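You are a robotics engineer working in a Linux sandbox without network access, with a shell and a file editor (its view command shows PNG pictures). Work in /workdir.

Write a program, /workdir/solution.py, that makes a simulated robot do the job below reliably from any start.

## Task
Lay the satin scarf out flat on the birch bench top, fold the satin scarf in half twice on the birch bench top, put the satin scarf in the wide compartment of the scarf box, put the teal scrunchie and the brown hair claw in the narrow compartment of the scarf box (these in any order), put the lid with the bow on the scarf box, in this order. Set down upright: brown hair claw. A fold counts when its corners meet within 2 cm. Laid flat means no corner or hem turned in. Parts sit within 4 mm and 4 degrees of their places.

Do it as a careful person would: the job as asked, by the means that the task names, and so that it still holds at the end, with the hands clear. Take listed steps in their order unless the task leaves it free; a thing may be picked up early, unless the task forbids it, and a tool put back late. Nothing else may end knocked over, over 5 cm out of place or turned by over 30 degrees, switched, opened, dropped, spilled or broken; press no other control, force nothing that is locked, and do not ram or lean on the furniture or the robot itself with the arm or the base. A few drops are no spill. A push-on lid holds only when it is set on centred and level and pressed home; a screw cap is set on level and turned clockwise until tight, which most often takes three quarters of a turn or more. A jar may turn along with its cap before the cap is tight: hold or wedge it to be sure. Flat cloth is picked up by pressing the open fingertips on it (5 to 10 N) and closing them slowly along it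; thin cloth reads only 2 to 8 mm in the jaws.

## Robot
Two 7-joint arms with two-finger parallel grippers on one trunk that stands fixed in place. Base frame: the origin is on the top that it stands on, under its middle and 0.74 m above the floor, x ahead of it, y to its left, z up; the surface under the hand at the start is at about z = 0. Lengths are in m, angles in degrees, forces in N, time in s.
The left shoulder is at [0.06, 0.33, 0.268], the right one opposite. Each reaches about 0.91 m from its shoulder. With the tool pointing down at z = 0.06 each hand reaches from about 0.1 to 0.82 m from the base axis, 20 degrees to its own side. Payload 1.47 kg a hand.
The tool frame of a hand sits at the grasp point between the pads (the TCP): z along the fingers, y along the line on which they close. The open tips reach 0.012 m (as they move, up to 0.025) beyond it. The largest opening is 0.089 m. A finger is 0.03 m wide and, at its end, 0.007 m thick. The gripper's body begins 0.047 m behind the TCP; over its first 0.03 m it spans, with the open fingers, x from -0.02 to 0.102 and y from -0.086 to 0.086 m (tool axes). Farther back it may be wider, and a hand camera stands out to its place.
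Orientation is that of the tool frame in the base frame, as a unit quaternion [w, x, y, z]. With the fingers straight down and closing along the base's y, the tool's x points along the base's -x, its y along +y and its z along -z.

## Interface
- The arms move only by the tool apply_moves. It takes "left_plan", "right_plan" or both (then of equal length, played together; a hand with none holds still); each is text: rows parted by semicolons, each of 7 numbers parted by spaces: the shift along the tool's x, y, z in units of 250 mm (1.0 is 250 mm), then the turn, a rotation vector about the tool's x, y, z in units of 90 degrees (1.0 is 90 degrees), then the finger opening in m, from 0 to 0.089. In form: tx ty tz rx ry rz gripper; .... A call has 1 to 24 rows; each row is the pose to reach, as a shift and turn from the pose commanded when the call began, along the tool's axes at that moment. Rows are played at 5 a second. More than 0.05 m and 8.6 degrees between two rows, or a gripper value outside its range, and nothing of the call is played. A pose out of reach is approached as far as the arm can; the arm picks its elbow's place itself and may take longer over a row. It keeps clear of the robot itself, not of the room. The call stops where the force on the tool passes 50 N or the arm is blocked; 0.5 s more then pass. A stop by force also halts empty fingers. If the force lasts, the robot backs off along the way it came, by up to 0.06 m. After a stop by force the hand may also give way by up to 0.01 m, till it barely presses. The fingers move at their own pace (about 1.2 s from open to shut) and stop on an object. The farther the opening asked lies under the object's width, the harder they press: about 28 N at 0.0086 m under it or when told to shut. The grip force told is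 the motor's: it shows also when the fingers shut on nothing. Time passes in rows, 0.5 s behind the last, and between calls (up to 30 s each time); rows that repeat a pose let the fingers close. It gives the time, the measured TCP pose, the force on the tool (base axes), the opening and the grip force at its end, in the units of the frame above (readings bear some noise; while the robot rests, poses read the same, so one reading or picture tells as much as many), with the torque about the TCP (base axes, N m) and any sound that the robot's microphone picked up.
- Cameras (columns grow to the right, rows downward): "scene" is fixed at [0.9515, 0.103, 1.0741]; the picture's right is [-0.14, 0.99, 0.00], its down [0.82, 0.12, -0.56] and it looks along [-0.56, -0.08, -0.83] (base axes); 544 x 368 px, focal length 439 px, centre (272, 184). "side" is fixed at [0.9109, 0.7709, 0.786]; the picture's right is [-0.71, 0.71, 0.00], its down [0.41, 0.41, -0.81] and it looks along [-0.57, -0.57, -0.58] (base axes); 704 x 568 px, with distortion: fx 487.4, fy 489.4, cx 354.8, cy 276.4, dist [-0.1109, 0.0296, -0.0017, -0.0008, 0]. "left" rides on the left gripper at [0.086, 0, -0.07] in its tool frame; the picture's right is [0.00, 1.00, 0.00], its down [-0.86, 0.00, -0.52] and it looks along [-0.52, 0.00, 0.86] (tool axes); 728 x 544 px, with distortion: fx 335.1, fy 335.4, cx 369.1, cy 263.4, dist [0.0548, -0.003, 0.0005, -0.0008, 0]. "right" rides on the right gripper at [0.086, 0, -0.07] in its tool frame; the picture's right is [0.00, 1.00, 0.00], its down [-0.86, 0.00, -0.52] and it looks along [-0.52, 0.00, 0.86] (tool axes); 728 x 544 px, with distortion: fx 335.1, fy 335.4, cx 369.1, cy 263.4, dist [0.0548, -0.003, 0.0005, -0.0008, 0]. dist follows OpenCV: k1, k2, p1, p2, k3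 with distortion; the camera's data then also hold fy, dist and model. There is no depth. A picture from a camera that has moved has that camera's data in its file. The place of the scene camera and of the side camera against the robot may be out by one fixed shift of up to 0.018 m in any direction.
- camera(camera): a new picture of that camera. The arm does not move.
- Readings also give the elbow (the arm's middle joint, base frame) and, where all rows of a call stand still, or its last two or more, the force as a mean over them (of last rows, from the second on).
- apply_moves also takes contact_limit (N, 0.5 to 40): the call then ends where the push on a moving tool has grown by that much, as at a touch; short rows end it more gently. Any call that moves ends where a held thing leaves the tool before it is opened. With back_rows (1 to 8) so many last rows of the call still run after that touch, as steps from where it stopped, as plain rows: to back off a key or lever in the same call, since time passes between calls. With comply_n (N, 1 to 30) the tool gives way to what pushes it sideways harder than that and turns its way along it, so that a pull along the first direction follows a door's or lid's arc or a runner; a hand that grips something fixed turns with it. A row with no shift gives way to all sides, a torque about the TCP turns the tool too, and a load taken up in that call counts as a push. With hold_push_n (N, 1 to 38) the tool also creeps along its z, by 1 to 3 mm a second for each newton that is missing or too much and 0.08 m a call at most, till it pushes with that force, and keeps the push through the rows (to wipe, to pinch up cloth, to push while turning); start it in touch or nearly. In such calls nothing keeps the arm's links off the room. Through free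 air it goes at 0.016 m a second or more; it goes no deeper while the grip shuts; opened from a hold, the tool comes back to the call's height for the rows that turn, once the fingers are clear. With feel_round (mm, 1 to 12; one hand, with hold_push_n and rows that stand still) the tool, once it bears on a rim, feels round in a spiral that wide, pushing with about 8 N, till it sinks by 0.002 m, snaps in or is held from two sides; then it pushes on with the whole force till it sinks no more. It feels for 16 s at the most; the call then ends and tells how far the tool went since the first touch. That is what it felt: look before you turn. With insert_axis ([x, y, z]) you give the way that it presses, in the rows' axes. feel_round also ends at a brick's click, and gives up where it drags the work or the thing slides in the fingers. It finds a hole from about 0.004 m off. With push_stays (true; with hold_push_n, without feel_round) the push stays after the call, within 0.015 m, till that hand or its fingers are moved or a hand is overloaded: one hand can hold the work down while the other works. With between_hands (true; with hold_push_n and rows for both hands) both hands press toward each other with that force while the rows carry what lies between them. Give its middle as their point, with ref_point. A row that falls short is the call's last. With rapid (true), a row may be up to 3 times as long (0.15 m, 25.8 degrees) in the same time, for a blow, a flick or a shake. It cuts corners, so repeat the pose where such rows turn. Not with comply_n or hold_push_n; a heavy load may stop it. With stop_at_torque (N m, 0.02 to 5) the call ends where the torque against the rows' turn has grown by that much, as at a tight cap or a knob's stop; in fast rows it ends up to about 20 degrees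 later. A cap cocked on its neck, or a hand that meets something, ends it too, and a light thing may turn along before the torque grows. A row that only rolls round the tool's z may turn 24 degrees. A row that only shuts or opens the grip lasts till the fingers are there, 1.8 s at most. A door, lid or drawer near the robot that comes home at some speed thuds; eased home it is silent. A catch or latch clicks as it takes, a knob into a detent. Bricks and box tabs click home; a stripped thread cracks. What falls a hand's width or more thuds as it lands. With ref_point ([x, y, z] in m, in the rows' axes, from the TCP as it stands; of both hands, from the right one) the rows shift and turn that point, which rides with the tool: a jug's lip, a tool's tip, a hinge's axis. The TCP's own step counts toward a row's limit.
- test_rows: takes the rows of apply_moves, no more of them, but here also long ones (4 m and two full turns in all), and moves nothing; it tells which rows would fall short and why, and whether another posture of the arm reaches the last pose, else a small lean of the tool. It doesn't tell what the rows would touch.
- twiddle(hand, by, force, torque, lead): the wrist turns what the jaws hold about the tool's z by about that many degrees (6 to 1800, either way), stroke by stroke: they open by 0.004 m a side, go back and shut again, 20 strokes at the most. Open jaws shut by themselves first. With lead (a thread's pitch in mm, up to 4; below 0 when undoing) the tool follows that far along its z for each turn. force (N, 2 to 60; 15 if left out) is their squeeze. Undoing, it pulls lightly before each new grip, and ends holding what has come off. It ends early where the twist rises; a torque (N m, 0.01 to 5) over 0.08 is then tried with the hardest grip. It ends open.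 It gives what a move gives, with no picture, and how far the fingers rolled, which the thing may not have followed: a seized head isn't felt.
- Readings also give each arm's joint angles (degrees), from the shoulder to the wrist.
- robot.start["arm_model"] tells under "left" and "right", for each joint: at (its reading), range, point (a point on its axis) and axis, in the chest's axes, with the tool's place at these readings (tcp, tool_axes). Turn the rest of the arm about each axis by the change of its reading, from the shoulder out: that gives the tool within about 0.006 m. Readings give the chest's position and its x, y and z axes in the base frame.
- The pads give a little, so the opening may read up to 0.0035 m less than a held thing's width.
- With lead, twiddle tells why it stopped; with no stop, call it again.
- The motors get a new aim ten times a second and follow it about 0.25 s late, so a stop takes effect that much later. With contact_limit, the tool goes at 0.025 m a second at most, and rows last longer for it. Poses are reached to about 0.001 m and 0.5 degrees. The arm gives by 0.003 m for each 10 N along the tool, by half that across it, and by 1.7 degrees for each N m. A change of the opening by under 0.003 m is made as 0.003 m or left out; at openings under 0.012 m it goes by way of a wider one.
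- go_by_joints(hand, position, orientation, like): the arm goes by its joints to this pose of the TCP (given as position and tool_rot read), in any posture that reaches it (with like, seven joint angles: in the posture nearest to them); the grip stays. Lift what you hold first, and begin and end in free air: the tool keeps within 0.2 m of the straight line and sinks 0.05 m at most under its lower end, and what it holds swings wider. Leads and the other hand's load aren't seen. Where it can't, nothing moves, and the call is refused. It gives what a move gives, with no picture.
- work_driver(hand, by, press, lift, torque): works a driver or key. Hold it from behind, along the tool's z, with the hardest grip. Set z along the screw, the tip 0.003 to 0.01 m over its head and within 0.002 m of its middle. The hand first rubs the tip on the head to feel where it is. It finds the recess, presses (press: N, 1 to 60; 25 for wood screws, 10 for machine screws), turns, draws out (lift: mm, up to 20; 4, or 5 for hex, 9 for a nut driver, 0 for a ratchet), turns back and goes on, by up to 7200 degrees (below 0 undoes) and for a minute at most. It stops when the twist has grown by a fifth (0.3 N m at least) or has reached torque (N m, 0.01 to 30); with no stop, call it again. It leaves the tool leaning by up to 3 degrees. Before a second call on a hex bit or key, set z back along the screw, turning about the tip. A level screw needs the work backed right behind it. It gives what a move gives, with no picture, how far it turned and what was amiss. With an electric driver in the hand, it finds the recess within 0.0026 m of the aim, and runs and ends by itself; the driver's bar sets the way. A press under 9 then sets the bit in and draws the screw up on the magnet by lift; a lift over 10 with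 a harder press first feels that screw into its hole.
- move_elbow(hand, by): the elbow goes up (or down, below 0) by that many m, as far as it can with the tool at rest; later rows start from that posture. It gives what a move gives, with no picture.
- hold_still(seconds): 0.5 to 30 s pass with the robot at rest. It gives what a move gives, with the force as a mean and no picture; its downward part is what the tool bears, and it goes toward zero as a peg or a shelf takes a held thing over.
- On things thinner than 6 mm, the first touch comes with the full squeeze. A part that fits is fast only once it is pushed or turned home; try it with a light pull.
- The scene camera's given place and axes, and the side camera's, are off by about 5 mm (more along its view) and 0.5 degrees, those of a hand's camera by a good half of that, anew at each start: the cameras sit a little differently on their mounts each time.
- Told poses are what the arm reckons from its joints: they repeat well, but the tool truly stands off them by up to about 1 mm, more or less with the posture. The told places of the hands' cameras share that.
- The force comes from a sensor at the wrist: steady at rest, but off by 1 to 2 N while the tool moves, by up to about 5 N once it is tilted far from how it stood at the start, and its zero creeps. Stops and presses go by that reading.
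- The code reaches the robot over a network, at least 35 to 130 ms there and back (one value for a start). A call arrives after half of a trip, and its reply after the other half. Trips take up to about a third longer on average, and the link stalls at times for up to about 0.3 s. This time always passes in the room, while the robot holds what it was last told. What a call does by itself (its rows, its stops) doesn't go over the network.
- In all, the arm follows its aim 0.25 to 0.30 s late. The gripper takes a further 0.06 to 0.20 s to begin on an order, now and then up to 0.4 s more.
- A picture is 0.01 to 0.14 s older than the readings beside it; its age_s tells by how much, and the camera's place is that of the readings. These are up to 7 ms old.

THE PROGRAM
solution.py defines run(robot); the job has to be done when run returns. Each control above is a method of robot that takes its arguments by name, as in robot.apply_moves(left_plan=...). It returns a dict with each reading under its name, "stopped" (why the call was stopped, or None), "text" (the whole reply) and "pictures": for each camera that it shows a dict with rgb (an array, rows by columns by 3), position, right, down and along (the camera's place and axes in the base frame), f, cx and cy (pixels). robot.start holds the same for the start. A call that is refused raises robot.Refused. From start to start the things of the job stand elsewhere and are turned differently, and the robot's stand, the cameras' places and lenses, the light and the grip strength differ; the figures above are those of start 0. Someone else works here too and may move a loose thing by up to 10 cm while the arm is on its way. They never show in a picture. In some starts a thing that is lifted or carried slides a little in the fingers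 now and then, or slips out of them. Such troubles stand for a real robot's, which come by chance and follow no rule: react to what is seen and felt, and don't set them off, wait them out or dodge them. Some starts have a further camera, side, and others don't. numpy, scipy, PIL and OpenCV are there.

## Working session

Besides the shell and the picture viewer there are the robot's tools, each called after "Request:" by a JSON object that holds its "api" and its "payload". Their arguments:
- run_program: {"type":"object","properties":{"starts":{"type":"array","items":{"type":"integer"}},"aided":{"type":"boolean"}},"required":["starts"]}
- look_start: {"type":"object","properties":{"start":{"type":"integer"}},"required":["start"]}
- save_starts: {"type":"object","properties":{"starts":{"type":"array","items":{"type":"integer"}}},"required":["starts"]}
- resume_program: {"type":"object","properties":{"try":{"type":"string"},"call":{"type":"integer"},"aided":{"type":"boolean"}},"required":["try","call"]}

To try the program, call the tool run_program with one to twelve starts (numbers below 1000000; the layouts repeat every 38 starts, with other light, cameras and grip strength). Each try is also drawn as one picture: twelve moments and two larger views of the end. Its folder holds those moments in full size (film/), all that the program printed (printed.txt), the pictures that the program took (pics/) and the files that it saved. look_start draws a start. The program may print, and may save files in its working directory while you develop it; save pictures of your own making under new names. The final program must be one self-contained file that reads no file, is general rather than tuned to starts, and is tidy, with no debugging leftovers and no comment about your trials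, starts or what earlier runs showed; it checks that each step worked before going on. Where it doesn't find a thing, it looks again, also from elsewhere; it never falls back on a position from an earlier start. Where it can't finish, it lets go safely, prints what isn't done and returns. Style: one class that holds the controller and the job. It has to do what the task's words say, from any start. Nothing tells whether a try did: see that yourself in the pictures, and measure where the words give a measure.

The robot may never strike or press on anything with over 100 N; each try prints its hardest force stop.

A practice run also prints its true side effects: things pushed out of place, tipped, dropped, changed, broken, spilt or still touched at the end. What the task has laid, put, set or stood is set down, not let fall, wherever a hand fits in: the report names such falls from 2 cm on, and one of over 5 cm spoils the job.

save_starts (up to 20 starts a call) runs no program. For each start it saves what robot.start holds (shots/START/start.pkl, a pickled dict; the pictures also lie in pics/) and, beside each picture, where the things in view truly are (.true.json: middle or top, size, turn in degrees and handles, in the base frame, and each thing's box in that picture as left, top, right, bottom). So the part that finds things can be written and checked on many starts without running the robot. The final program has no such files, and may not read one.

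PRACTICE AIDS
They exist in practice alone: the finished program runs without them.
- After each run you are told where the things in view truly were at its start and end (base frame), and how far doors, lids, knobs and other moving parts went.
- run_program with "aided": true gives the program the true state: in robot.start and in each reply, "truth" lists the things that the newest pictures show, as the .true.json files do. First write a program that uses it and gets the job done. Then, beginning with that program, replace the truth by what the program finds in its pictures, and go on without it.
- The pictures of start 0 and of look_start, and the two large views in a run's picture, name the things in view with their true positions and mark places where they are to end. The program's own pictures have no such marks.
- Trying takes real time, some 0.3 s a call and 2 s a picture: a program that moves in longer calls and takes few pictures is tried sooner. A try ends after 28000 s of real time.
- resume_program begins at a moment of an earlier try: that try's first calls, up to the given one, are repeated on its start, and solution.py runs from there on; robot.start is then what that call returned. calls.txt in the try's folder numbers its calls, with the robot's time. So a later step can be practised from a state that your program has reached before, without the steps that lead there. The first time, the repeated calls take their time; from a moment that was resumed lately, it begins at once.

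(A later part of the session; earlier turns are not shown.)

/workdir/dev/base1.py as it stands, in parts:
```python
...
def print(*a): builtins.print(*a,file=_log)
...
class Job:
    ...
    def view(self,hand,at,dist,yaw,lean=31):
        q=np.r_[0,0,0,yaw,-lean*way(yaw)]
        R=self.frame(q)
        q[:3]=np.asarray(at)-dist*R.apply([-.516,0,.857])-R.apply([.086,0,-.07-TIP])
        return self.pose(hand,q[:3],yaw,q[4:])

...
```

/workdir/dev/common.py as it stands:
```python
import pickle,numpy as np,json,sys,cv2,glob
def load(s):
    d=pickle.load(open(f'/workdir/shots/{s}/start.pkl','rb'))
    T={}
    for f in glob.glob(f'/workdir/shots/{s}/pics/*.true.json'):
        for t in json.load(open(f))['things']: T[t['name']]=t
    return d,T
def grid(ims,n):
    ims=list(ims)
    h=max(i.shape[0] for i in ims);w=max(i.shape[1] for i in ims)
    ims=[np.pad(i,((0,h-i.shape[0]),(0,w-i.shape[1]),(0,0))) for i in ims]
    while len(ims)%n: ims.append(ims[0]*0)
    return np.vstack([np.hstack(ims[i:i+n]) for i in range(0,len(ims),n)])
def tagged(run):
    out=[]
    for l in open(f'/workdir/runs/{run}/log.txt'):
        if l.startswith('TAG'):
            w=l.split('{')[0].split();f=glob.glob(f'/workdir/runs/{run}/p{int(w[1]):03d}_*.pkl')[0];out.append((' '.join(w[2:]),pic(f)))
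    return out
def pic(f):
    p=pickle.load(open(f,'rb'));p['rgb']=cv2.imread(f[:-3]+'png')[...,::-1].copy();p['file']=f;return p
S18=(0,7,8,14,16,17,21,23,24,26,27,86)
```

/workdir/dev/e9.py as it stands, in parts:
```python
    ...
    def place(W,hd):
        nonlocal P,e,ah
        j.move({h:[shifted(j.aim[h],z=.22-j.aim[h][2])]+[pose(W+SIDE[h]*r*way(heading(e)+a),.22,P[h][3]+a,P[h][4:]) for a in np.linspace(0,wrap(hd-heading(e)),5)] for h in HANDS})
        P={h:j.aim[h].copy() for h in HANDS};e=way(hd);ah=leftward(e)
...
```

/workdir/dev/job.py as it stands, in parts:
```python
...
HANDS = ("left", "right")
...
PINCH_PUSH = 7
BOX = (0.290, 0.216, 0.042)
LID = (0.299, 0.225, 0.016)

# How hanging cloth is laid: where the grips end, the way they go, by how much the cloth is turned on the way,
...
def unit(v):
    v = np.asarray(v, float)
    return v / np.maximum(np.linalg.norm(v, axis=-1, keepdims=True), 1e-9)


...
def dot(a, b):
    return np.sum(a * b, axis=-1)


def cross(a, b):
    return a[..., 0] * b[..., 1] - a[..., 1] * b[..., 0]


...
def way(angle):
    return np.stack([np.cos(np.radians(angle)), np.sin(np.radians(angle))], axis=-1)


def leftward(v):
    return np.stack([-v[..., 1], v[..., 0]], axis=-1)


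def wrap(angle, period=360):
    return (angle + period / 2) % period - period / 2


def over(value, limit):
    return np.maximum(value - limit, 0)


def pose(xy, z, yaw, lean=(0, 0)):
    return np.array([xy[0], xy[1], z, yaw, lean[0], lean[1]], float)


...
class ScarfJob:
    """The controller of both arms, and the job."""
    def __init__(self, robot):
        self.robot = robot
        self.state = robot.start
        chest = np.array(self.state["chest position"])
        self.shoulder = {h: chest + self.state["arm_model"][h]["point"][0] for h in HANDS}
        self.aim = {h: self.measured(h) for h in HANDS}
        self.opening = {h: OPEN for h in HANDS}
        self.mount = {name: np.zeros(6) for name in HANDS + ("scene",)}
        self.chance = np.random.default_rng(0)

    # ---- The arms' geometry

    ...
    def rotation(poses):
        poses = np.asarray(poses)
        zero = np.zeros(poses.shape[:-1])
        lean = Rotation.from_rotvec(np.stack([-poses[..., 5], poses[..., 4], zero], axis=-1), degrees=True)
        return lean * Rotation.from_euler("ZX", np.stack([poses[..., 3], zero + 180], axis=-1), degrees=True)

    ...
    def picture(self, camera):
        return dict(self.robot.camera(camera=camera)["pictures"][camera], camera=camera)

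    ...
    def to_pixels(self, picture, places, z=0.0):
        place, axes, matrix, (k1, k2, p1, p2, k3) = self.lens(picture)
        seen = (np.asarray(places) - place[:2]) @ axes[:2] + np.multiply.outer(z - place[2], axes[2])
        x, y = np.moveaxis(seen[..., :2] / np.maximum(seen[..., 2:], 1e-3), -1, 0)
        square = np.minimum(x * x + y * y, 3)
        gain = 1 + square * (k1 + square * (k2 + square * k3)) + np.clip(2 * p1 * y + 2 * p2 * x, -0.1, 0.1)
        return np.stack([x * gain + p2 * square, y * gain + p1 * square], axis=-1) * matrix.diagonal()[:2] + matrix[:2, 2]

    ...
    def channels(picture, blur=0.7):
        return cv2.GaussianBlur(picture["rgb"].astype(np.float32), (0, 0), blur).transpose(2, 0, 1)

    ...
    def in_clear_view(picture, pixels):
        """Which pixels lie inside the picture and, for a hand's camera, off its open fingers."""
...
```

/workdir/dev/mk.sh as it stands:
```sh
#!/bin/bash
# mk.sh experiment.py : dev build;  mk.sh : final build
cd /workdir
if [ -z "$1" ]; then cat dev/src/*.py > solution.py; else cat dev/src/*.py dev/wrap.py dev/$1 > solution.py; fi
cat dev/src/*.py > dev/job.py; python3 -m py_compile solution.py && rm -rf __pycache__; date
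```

View /workdir/dev/m.png

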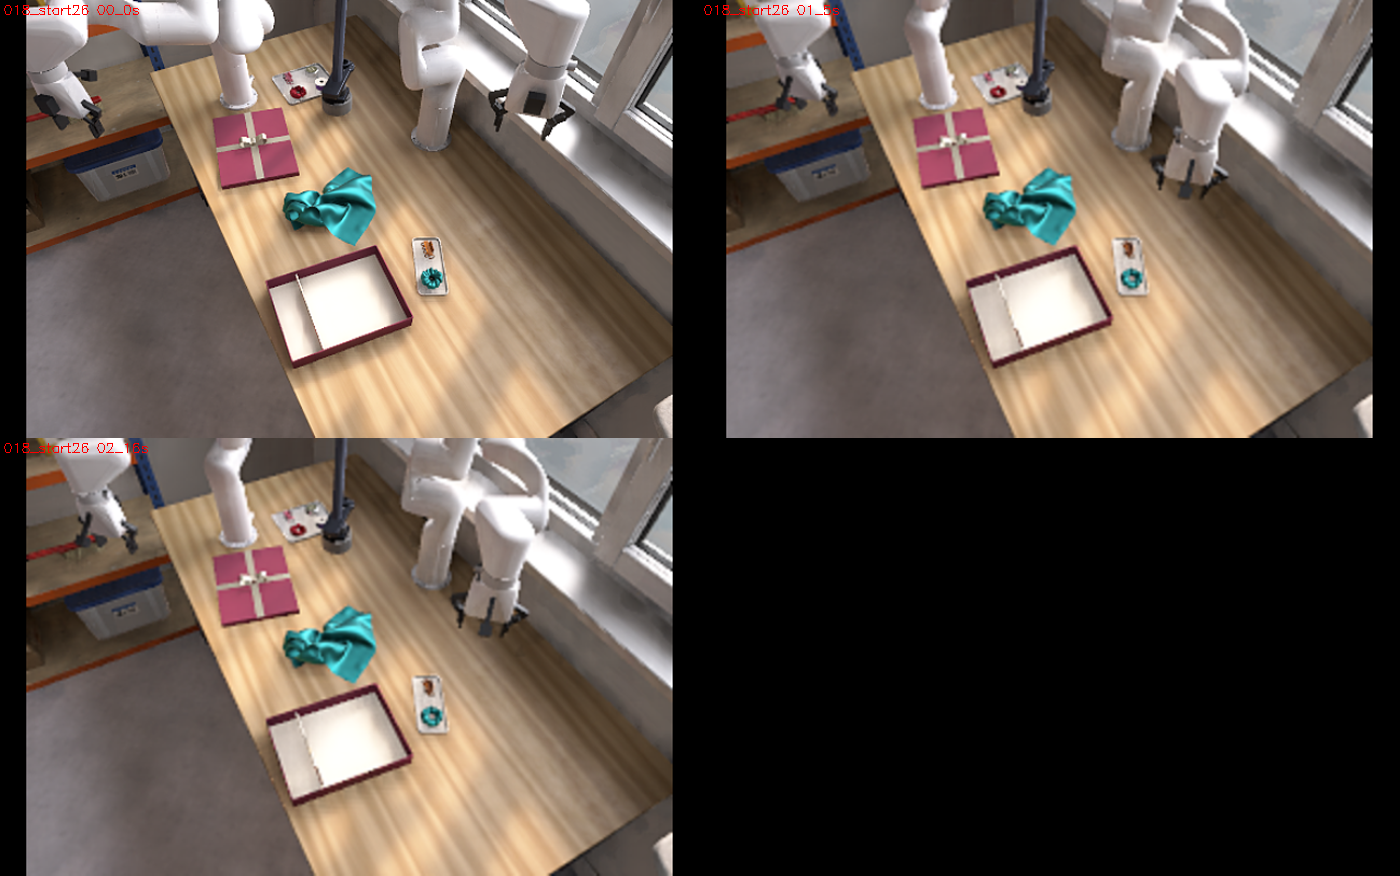

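```bash
cd /workdir/dev; python3 - <<'E'
import re
p='src/a_head.py';s=open(p).read()
s=s.replace('''BOX = (0.290, 0.216, 0.042)
LID = (0.299, 0.225, 0.016)
''','''SIZE = {"box": np.array([0.290, 0.216, 0.042]), "lid": np.array([0.225, 0.299, 0.016])}
WALL, FLOOR, DIVIDER, RIBBON = 0.003, 0.004, 0.0695, 0.02

# The map of the bench
CELL = 0.005
MAP = np.moveaxis(np.mgrid[-0.2:1.0:CELL, -0.9:0.95:CELL], 0, -1)
''')
s=s.replace('''        self.chance = np.random.default_rng(0)
''','''        self.chance = np.random.default_rng(0)
        self.places = {}
''')
open(p,'w').write(s)
E
cat > src/d_things.py <<'E'
    # ---- The box and its lid. A thing's pose is like a hand's, with the middle of its foot for a place.

    def maroon(self, picture):
        red, green, blue = self.channels(picture) + 8
        return (red > 1.33 * green) & (blue > 1.06 * green)

    def sampled(self, picture, image, places, z=0.0):
        """An image's values at a table of places, and which of these are in view."""
        pixels = self.to_pixels(picture, places, z).astype(np.float32)
        seen = self.in_clear_view(picture, pixels)
        return cv2.remap(image.astype(np.float32), pixels, None, cv2.INTER_LINEAR) * seen, seen

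    def placed(self, thing, points):
        """Points given in a thing's own axes, as level places and heights."""
        points = thing[:3] + (points * [1, -1, -1]) @ self.rotation(thing).as_matrix().T
        return points[..., :2], points[..., 2]

    def rough_pose(self, name, picture):
        """Where the pattern of maroon that the box or the lid makes fits a picture best."""
        maroon, seen = self.sampled(picture, self.maroon(picture), MAP, 0.02)
        evidence = 2 * (cv2.dilate(maroon, np.ones((3, 3))) if name == "box" else maroon) - seen
        around = np.moveaxis(np.mgrid[-42:43, -42:43], 0, -1) * CELL
        best = (-np.inf,)
        for yaw in range(0, 180, 3):
            own = np.abs(around @ np.array([way(yaw), way(yaw + 90)]).T)
            outside = (own - SIZE[name][:2] / 2).max(axis=-1)
            if name == "box":
                parts = (2, np.abs(outside + 0.002) < 0.004), (-1.5, outside < -0.035)
            else:
                ribbons = (own.min(axis=-1) < RIBBON / 2) & (outside < 0)
                parts = (2, (outside < 0) & ~ribbons), (-1, ribbons)
            parts += ((-0.5, np.abs(outside - 0.017) < 0.008),)
            fit = cv2.filter2D(evidence, -1, sum(weight * part / part.sum() for weight, part in parts))
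            if fit.max() > best[0]:
                best = (fit.max(), pose(MAP.reshape(-1, 2)[fit.argmax()], 0, yaw))
        return best[1]

    def maroon_edges(self, name, thing, picture):
        """Points where the thing's maroon ends as the camera sees it, and the ways out of it, in its own axes."""
        size, lines = SIZE[name], []
        eye = self.rotation(thing).inv().apply(picture["position"] - thing[:3]) * [1, -1, -1]
        for out in way(np.arange(0, 360, 90)):
            half = np.abs(out) @ size[:2] / 2
            steps = np.linspace(-0.44, 0.44, 24) * (np.abs(leftward(out)) @ size[:2])
            within = eye[:2] @ out < half
            if name == "box":
                inner = (half - WALL, FLOOR if within else size[2], -1, steps)
            else:
                inner = (RIBBON / 2, size[2], -1, steps[np.abs(steps) > 0.05])
            for offset, z, sense, along in (inner, (half, size[2] * within, 1, steps)):
                lines += [np.r_[offset * out + step * leftward(out), z, sense * out, 0] for step in along]
        return np.hsplit(np.array(lines), 2)

    def edge_marks(self, name, thing, picture, reach):
        """Find those edges within reach of where they should be: their points, pixels and ways across the picture."""
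        points, outward = self.maroon_edges(name, thing, picture)
        red, green, blue = self.channels(picture, 0.9)
        steps = np.linspace(-reach, reach, 41)
        across = self.placed(thing, points[:, None] + steps[:, None] * outward[:, None])
        shade, seen = self.sampled(picture, MIX(red, green, blue), *across)
        slope = ndimage.gaussian_filter1d(shade, 1.5, axis=1, order=1)
        weight = over(slope, 0.6 * slope.max(axis=1, keepdims=True)) + 1e-9
        found = points + (weight @ steps / weight.sum(axis=1))[:, None] * outward
        pixels = self.to_pixels(picture, *self.placed(thing, found))
        normals = leftward(unit(self.to_pixels(picture, *self.placed(thing, found + 0.002 * np.cross(outward, [0, 0, 1]))) - pixels))
        beside = (pixels[:, None] + np.array([[-3], [-2], [-1], [2]]) * normals[:, None] * SG).astype(np.float32)
        maroon = cv2.remap(self.maroon(picture).astype(np.float32), beside, None, cv2.INTER_LINEAR) > 0.5
        good = seen.all(axis=1) & maroon[:, :3].any(axis=1) & ~maroon[:, 3]
        return points[good], pixels[good], normals[good]

    def misfit(self, thing, picture, marks):
        points, pixels, normals = marks
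        return dot(self.to_pixels(picture, *self.placed(thing, points)) - pixels, normals)

    def exact_pose(self, name, picture, thing):
        """Fit the box, flat on the bench, or the lid, however it lies, to its edges. None if they do not fit."""
        freedom = np.array([0.02, 0.02, 0.01, 10, 3, 3] if name == "lid" else [0.02, 0.02, 0, 10, 0, 0])
        for reach in (0.016, 0.009, 0.005, 0.005):
            marks = self.edge_marks(name, thing, picture, reach)
            fit = least_squares(lambda change: np.r_[self.misfit(thing + freedom * change, picture, marks), change],
                                np.zeros(6), loss="soft_l1", f_scale=0.4)
            thing = thing + freedom * fit.x
        fitting = np.abs(fit.fun[:-6]) < 1
        spread = np.linalg.eigvalsh(marks[2][fitting].T @ marks[2][fitting])[0]
        self.dbg=(len(fitting),fitting.sum(),int(spread),round(float(np.median(np.abs(fit.fun))),2))
        return thing if fitting.sum() > max(50, 0.7 * len(fitting)) and spread > 12 else None

E
cat > t7.py <<'E'
from common import *
import job,time
from job import *
class R: start=load(3)[0]
j=ScarfJob(R);job.SG=-1
job.MIX=[lambda r,g,b:g,lambda r,g,b:2*g-r-b][int(sys.argv[1])]
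for s in S18[:int(sys.argv[2])]:
    for tag,p in tagged('018_start%d'%s):
        for n,tn in(('box','scarf box'),('lid','scarf box lid')):
            if tag in('sl','sr','sc',n) or (n,tag)==('lid','done'):
                t0=time.time();r=j.rough_pose(n,p);e=j.exact_pose(n,p,r);T=p['truth'][tn];t=pose(T['centre'],T['foot_top_z'][0],T['yaw']+90*(n=='box'))
                f=lambda q:None if q is None else np.round(np.r_[(q-t)[:3]*1e3,wrap((q-t)[3:],180)],1).tolist()
                print(s,tag,n,np.int32(f(r))[[0,1,3]],f(e),j.dbg,round(time.time()-t0,1))
E
./mk.sh e11.py; python3 t7.py 0 4 | sed 's/np.int64//g; s/, /,/g'
```

```text
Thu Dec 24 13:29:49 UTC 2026
0 sl box [-3 -1  0] [-4.4,-0.9,0.0,0.1,0.0,0.0] (190,(167),72,0.46) 0.3
0 sl lid [-9 15  0] None (16,(16),0,0.04) 0.3
0 sr box [  2 -11   0] None (99,(57),22,0.78) 0.3
0 sr lid [-4  0  0] [-1.0,1.3,-2.3,0.2,-0.0,0.4] (141,(124),54,0.18) 0.3
0 sc box [-3 -1 -3] [-4.1,-1.7,0.0,-0.2,0.0,0.0] (138,(110),44,0.27) 0.3
0 sc lid [-4  5  0] [-2.1,0.4,-1.6,0.2,-0.4,-0.0] (83,(75),30,0.12) 0.3
0 box box [ 2 -1  0] None (175,(78),34,1.07) 0.3
0 box box [-8 -6  0] None (168,(81),34,1.03) 0.3
7 sl box [1 0 0] [0.5,-0.6,0.0,-0.4,0.0,0.0] (170,(147),58,0.34) 0.3
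7 sl lid [0 8 0] None (45,(41),16,0.07) 0.3
7 sr box [6 0 3] None (53,(46),13,0.14) 0.3
7 sr lid [0 3 0] [1.6,1.1,2.0,0.1,-0.1,0.0] (144,(144),67,0.2) 0.3
7 sc box [1 5 0] [-0.8,-0.4,0.0,-0.5,0.0,0.0] (117,(114),54,0.28) 0.3
7 sc lid [0 3 0] [-1.2,0.7,1.9,0.2,-0.7,0.5] (83,(77),31,0.17) 0.3
7 box box [6 5 0] None (166,(91),26,0.65) 0.3
7 box box [6 0 0] None (155,(81),20,0.83) 0.3
8 sl box [ 2 -3  1] None (189,(120),47,0.66) 0.4
8 sl lid [9 5 1] None (46,(41),16,0.09) 0.5
8 sr box [-8 -8 -2] None (113,(71),26,0.43) 0.3
8 sr lid [-1  0  1] [0.9,3.0,-4.4,-0.2,-0.0,0.3] (143,(143),66,0.22) 0.4
8 sc box [-3  7  1] [-2.2,-0.5,0.0,0.1,0.0,0.0] (188,(132),59,0.69) 0.4
8 sc lid [-1  5  1] [-0.7,3.0,-3.5,-0.2,0.3,-0.1] (85,(77),32,0.14) 0.4
8 box box [-3  7  1] None (170,(45),21,1.97) 0.4
8 box box [ 7 -3 -2] None (178,(50),21,1.68) 0.4
14 sl box [10  0  0] [1.7,0.0,0.0,0.3,0.0,0.0] (163,(159),67,0.14) 0.3
14 sl lid [ 1 -1 -1] [3.2,0.4,8.7,0.7,-0.4,0.4] (80,(77),36,0.08) 0.4
14 sr box [  0 -10   0] [2.6,-9.1,0.0,0.2,0.0,0.0] (75,(58),16,0.66) 0.4
14 sr lid [ 6 -6 -1] [5.4,-4.9,-5.1,0.2,-0.4,-0.1] (114,(98),44,0.16) 0.4
14 sc box [ 0 -5  0] [4.6,0.2,0.0,-0.0,0.0,0.0] (102,(77),26,0.43) 0.4
14 sc lid [ 6  4 -1] [6.7,2.0,-2.7,0.3,-1.0,0.1] (130,(105),51,0.3) 0.4
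14 box box [ 5  5 -3] None (154,(104),36,0.35) 0.4
14 box box [ 0 10  0] [-0.3,1.3,0.0,0.0,0.0,0.0] (146,(109),42,0.3) 0.3
14 box box [ 0  5 -3] None (140,(91),24,0.36) 0.3
14 lid lid [ 1 -1  2] None (135,(84),38,0.17) 0.4
14 done lid [-23 192  79] None (5,(5),0,0.0) 0.4
```

```bash
cd /workdir/dev; cat > t8.py <<'E'
from common import *
import job,time
from job import *
class R: start=load(3)[0]
job.SG=-1
job.MIX=[lambda r,g,b:g,lambda r,g,b:2*g-r-b][int(sys.argv[1])];GEO=int(sys.argv[2])
for s in S18:
    j=ScarfJob(R);P=tagged('018_start%d'%s);T=P[0][1]['truth']
    TP={n:pose(T[tn]['centre'],0,T[tn]['yaw']+90*(n=='box')) for n,tn in(('box','scarf box'),('lid','scarf box lid'))};Q=dict(TP)
    pics=[p for t,p in P[:5]]+[p for t,p in P if t=='lid']
    x=np.zeros(18+7)
    for reach in(.012,.006,.005):
        M=[(n,p,j.edge_marks(n,Q[n],p,reach)) for p in pics for n in Q]
        def res(x):
            for i,h in enumerate(HANDS): j.mount[h]=x[6*i:6*i+6]*[.003,.003,.003,.005,.005,.005]
            for i,n in enumerate(Q): Q[n]=TP[n]+pose(x[12+3*i:14+3*i]*.02,0,x[14+3*i]*5)
            g=x[18:]*.01*GEO;r=[x]
            for n,p,(pts,px,nr) in M:
                pts=pts.copy();h=SIZE[n][:2]/2;a=np.abs(pts[:,:2]);sg=np.sign(pts[:,:2])
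                if n=='box':
                    pts[:,:2]+=sg*(g[0]*np.isclose(a,h)+g[1]*np.isclose(a,h-WALL));pts[:,2]+=g[2]*(pts[:,2]>.02)+g[3]*np.isclose(pts[:,2],FLOOR)
                else:
                    pts[:,:2]+=sg*(g[4]*np.isclose(a,h)+g[5]*np.isclose(a,RIBBON/2));pts[:,2]+=g[6]*(pts[:,2]>.01)
                r.append(j.misfit(Q[n],p,(pts,px,nr)))
            return np.concatenate(r)
        f=least_squares(res,x,loss='soft_l1',f_scale=.4);x=f.x;res(x)
    o=lambda v:str(np.round(v,1).tolist()).replace(' ','')
    print(s,len(f.fun),o(np.percentile(np.abs(f.fun),[50,80])*10),'L',o(x[:6]),'R',o(x[6:12]),'box',o(x[12:15]*[20,20,5]),'lid',o(x[15:18]*[20,20,5]),'geo',o(x[18:]*10) if GEO else '')
E
python3 t8.py 0 1 > /tmp/a & python3 t8.py 1 1 > /tmp/b; wait; cat /tmp/a /tmp/b | sed -E 's/ R \[[^]]*\]//; s/0\././g'
```

```text
0 1041 [1.6,3.4] L [.0,-.5,.0,.7,-.6,1.4] box [-1.0,-.5,-.4] lid [-1.2,-.1,.1] geo [.4,-.3,-3.7,-2.5,-.3,1.5,.3]
7 954 [2.2,5.5] L [-.0,-1.2,1.8,-.3,.1,.1] box [2.8,-.8,-.6] lid [1.8,-2.0,.1] geo [.8,.1,-4.3,-4.4,.4,1.3,-1.0]
8 1143 [2.2,4.1] L [-.4,-.5,2.3,-.7,-.1,1.2] box [1.1,.4,-.3] lid [-.5,-.0,-.5] geo [.6,-.4,-3.9,-2.8,-.2,1.3,.6]
14 1130 [2.1,5.2] L [.3,.5,1.7,.3,-.3,.8] box [-1.1,-.7,-.1] lid [.2,-.3,.3] geo [.3,-.6,-3.0,-2.6,-.4,1.2,1.0]
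16 844 [1.7,3.1] L [.4,-.8,-2.0,-.4,-.1,.5] box [1.5,.4,-.3] lid [-.7,.5,.1] geo [.3,-.1,-3.4,-3.4,-.9,1.4,4.6]
17 1159 [3.2,6.6] L [.5,-.2,-2.0,-.2,-.1,-1.3] box [.8,-.3,-.4] lid [1.4,-.7,-.3] geo [-.3,-.0,-1.3,-3.0,.2,1.2,.3]
21 1110 [2.3,4.5] L [-.0,-1.3,1.7,-.8,-.9,-.0] box [1.0,-.2,-.1] lid [1.0,-1.4,.1] geo [.8,-.7,-4.1,-1.5,.2,1.4,-.5]
23 1013 [1.6,3.5] L [-.4,-.5,-2.7,-1.1,-1.5,-.7] box [-.2,-.8,-.2] lid [-.0,-.8,-.5] geo [.6,.0,-3.8,-3.5,-.6,1.3,1.1]
24 1038 [2.1,4.1] L [-.2,-.7,-.3,-.8,.1,.3] box [.5,-.2,.2] lid [.5,.1,-.0] geo [.8,.1,-3.9,-4.2,-.0,1.1,.1]
26 1083 [3.0,6.0] L [-.5,-.8,-1.1,-1.2,.5,1.6] box [.8,.3,.3] lid [-.4,.5,-.5] geo [.5,-.2,-3.6,-2.7,.4,1.4,-.4]
27 893 [1.7,4.5] L [.2,-1.3,.7,.0,-.6,1.4] box [.8,.0,-.6] lid [.3,.9,-.4] geo [-.4,-.9,-3.1,-2.3,-.7,1.1,3.0]
86 988 [1.2,2.9] L [-.4,-.7,1.2,-.9,-1.1,.4] box [.5,.0,-.3] lid [-.8,-.1,-.3] geo [.7,-.8,-4.8,-2.2,-.3,1.3,2.9]
0 1053 [1.7,3.8] L [.0,-.8,.2,.3,-.6,1.1] box [-1.2,-.5,-.3] lid [-.7,-.2,.1] geo [-.2,-.4,-2.8,-1.4,-.5,1.7,-2.1]
7 968 [1.6,3.6] L [.1,-1.0,1.7,.2,-.1,.2] box [2.0,-.6,-.6] lid [1.2,-2.2,-.0] geo [.3,.2,-2.8,-2.2,-.1,1.4,-.1]
8 1156 [1.5,3.0] L [-.3,-.6,2.6,-.7,-.1,1.3] box [.5,.3,-.3] lid [.1,.2,-.4] geo [.2,-.4,-3.6,-2.4,-.2,1.6,-2.3]
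14 1153 [1.8,4.0] L [.3,.3,2.0,.1,-.2,.7] box [-1.6,-.5,-.1] lid [.1,-.2,.3] geo [.0,-.3,-3.0,-2.8,-1.0,1.4,1.0]
16 844 [1.3,2.8] L [.5,-1.1,-1.9,-.9,-.2,-.1] box [1.2,.4,-.1] lid [.8,-.1,.2] geo [.2,-.3,-3.5,-2.4,-.2,1.7,-2.0]
17 1177 [2.1,3.9] L [.3,-.5,-1.7,-.4,.1,-1.3] box [.1,.3,-.4] lid [1.3,-.6,-.2] geo [-.2,-.1,-2.6,-3.4,-.4,1.3,-.1]
21 1118 [2.1,4.4] L [-.1,-1.5,2.1,-.9,-.8,.0] box [.7,.3,-.2] lid [1.0,-1.4,.1] geo [.2,-.6,-3.8,-1.3,-.2,1.6,-1.3]
23 1013 [1.6,3.4] L [-.4,-.9,-2.1,-1.4,-1.4,-.6] box [-.4,-.5,-.2] lid [-.1,-.9,-.5] geo [-.0,.1,-3.9,-3.9,-.9,1.6,-.4]
24 1038 [1.9,3.6] L [-.3,-.9,.5,-.8,.3,.5] box [.2,.1,.2] lid [.4,.3,-.1] geo [.0,-.3,-4.1,-4.3,-.5,1.3,-1.4]
26 1097 [2.2,4.0] L [-.7,-1.1,-.3,-1.4,.8,1.5] box [.2,.6,.4] lid [-.5,.5,-.5] geo [-.3,.1,-3.5,-3.8,-.6,1.6,-1.2]
27 892 [1.6,3.4] L [.4,-1.5,.6,-.2,-.9,.5] box [.1,.1,-.4] lid [1.2,-.2,-.3] geo [.2,-.4,-3.7,-1.6,-.3,1.3,-2.5]
86 990 [1.2,2.5] L [-.2,-1.0,1.4,-1.2,-1.3,.3] box [.4,-.0,-.3] lid [-.3,-.7,-.2] geo [.6,-.8,-4.9,-1.6,-.4,1.6,.3]
```

```bash
cd /workdir/dev; sed -i 's/g\[2\]\*(pts\[:,2\]>.02)/g[2]*(pts[:,2]<.001)/; s/\[.003,.003,.003,.005/[.003,.003,.005,.005/; s/^for s in S18:/for s in S18[int(sys.argv[3])::2]:/' t8.py; python3 t8.py 1 1 0 > /tmp/a & python3 t8.py 1 1 1 > /tmp/b; wait; cat /tmp/a /tmp/b | sed -E 's/0\././g'; python3 - <<'E'
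import cv2
a=cv2.imread('/workdir/runs/018_start0/p003_right.png')[60:290,0:160];b=cv2.imread('/workdir/runs/018_start26/p025_left.png')[150:380,540:700];c=cv2.imread('/workdir/runs/018_start26/p032_left.png')[60:290,200:360]
import numpy as np
cv2.imwrite('/workdir/dev/m.png',cv2.resize(np.hstack([a,b,c]),None,fx=2.5,fy=2.5,interpolation=cv2.INTER_CUBIC))
E
```

```text
0 1058 [1.5,3.3] L [.3,-.3,-.4,.9,-1.0,1.4] R [2.1,.0,-.5,.1,-1.5,.1] box [-1.1,-.5,-.4] lid [-.9,-.3,.1] geo [-.1,-.4,4.2,1.6,-.8,1.7,1.9]
8 1159 [1.4,3.0] L [-.1,-.1,.9,-.2,-.4,1.2] R [.7,-.1,-1.4,-.7,.1,1.1] box [.5,.3,-.4] lid [-1.1,-.3,-.5] geo [.1,-.3,4.2,.8,-1.1,1.5,5.4]
16 851 [1.4,3.0] L [.6,-.4,-1.7,-.1,-.4,.4] R [1.6,-.3,.7,.2,-.8,.6] box [1.3,.4,-.3] lid [.5,-.2,.1] geo [.1,-.2,4.2,.4,-1.0,1.6,3.4]
21 1119 [1.9,4.3] L [-.0,-1.1,.7,-.6,-.8,-.1] R [1.9,-.2,-.8,-.7,-2.7,-.4] box [.7,.3,-.1] lid [1.0,-1.4,.1] geo [-.1,-.6,3.6,2.0,-.1,1.6,1.3]
24 1054 [1.7,3.3] L [-.3,-.4,-.4,-.4,.3,.5] R [1.8,.6,-.2,.2,-.5,.0] box [.2,.1,.2] lid [.4,.3,-.1] geo [-.2,-.3,4.1,-.7,-.5,1.3,1.9]
27 902 [1.6,3.4] L [.5,-1.1,-.3,.2,-.9,.3] R [1.6,.2,-.6,.8,.2,-.2] box [.2,.1,-.3] lid [1.9,-.3,-.2] geo [.1,-.4,3.4,1.7,-.2,1.4,-.7]
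7 974 [1.8,3.5] L [.2,-.7,.6,.3,-.3,-.0] R [.5,.1,-.4,-.1,.8,.2] box [2.1,-.6,-.5] lid [.8,-2.4,-.0] geo [.0,.4,.8,-.5,-.5,1.3,3.6]
14 1154 [1.8,3.9] L [.2,.6,.9,.5,-.1,.9] R [-.3,.3,-.8,-1.4,-1.0,-.0] box [-1.7,-.5,-.1] lid [.1,-.2,.3] geo [-.4,-.3,3.0,-1.0,-1.1,1.3,2.9]
17 1204 [1.9,3.7] L [.4,-.1,-1.4,-.1,-.0,-1.3] R [1.5,-.3,-.9,-.7,.2,.6] box [.1,.4,-.4] lid [1.3,-.6,-.2] geo [-.2,-.1,3.3,-.8,-.4,1.3,2.0]
23 1018 [1.7,3.3] L [-.4,-.4,-1.8,-.9,-1.4,-.7] R [1.9,.1,1.2,-.1,.2,-1.2] box [-.4,-.5,-.2] lid [-.1,-.9,-.5] geo [-.3,-.1,3.9,-.4,-.9,1.6,2.4]
26 1111 [2.1,4.0] L [-.7,-.7,-.7,-1.0,.8,1.6] R [.9,.1,.5,-.4,.8,.9] box [.2,.6,.3] lid [-.5,.5,-.5] geo [-.6,.2,2.7,-1.3,-.5,1.6,1.4]
86 997 [1.2,2.7] L [-.2,-.4,-.1,-.8,-1.3,-.0] R [.7,-.1,-.5,.4,-.5,.2] box [.4,.0,-.2] lid [.6,-1.0,-.2] geo [.6,-.8,4.7,3.3,-.1,1.6,2.6]
```

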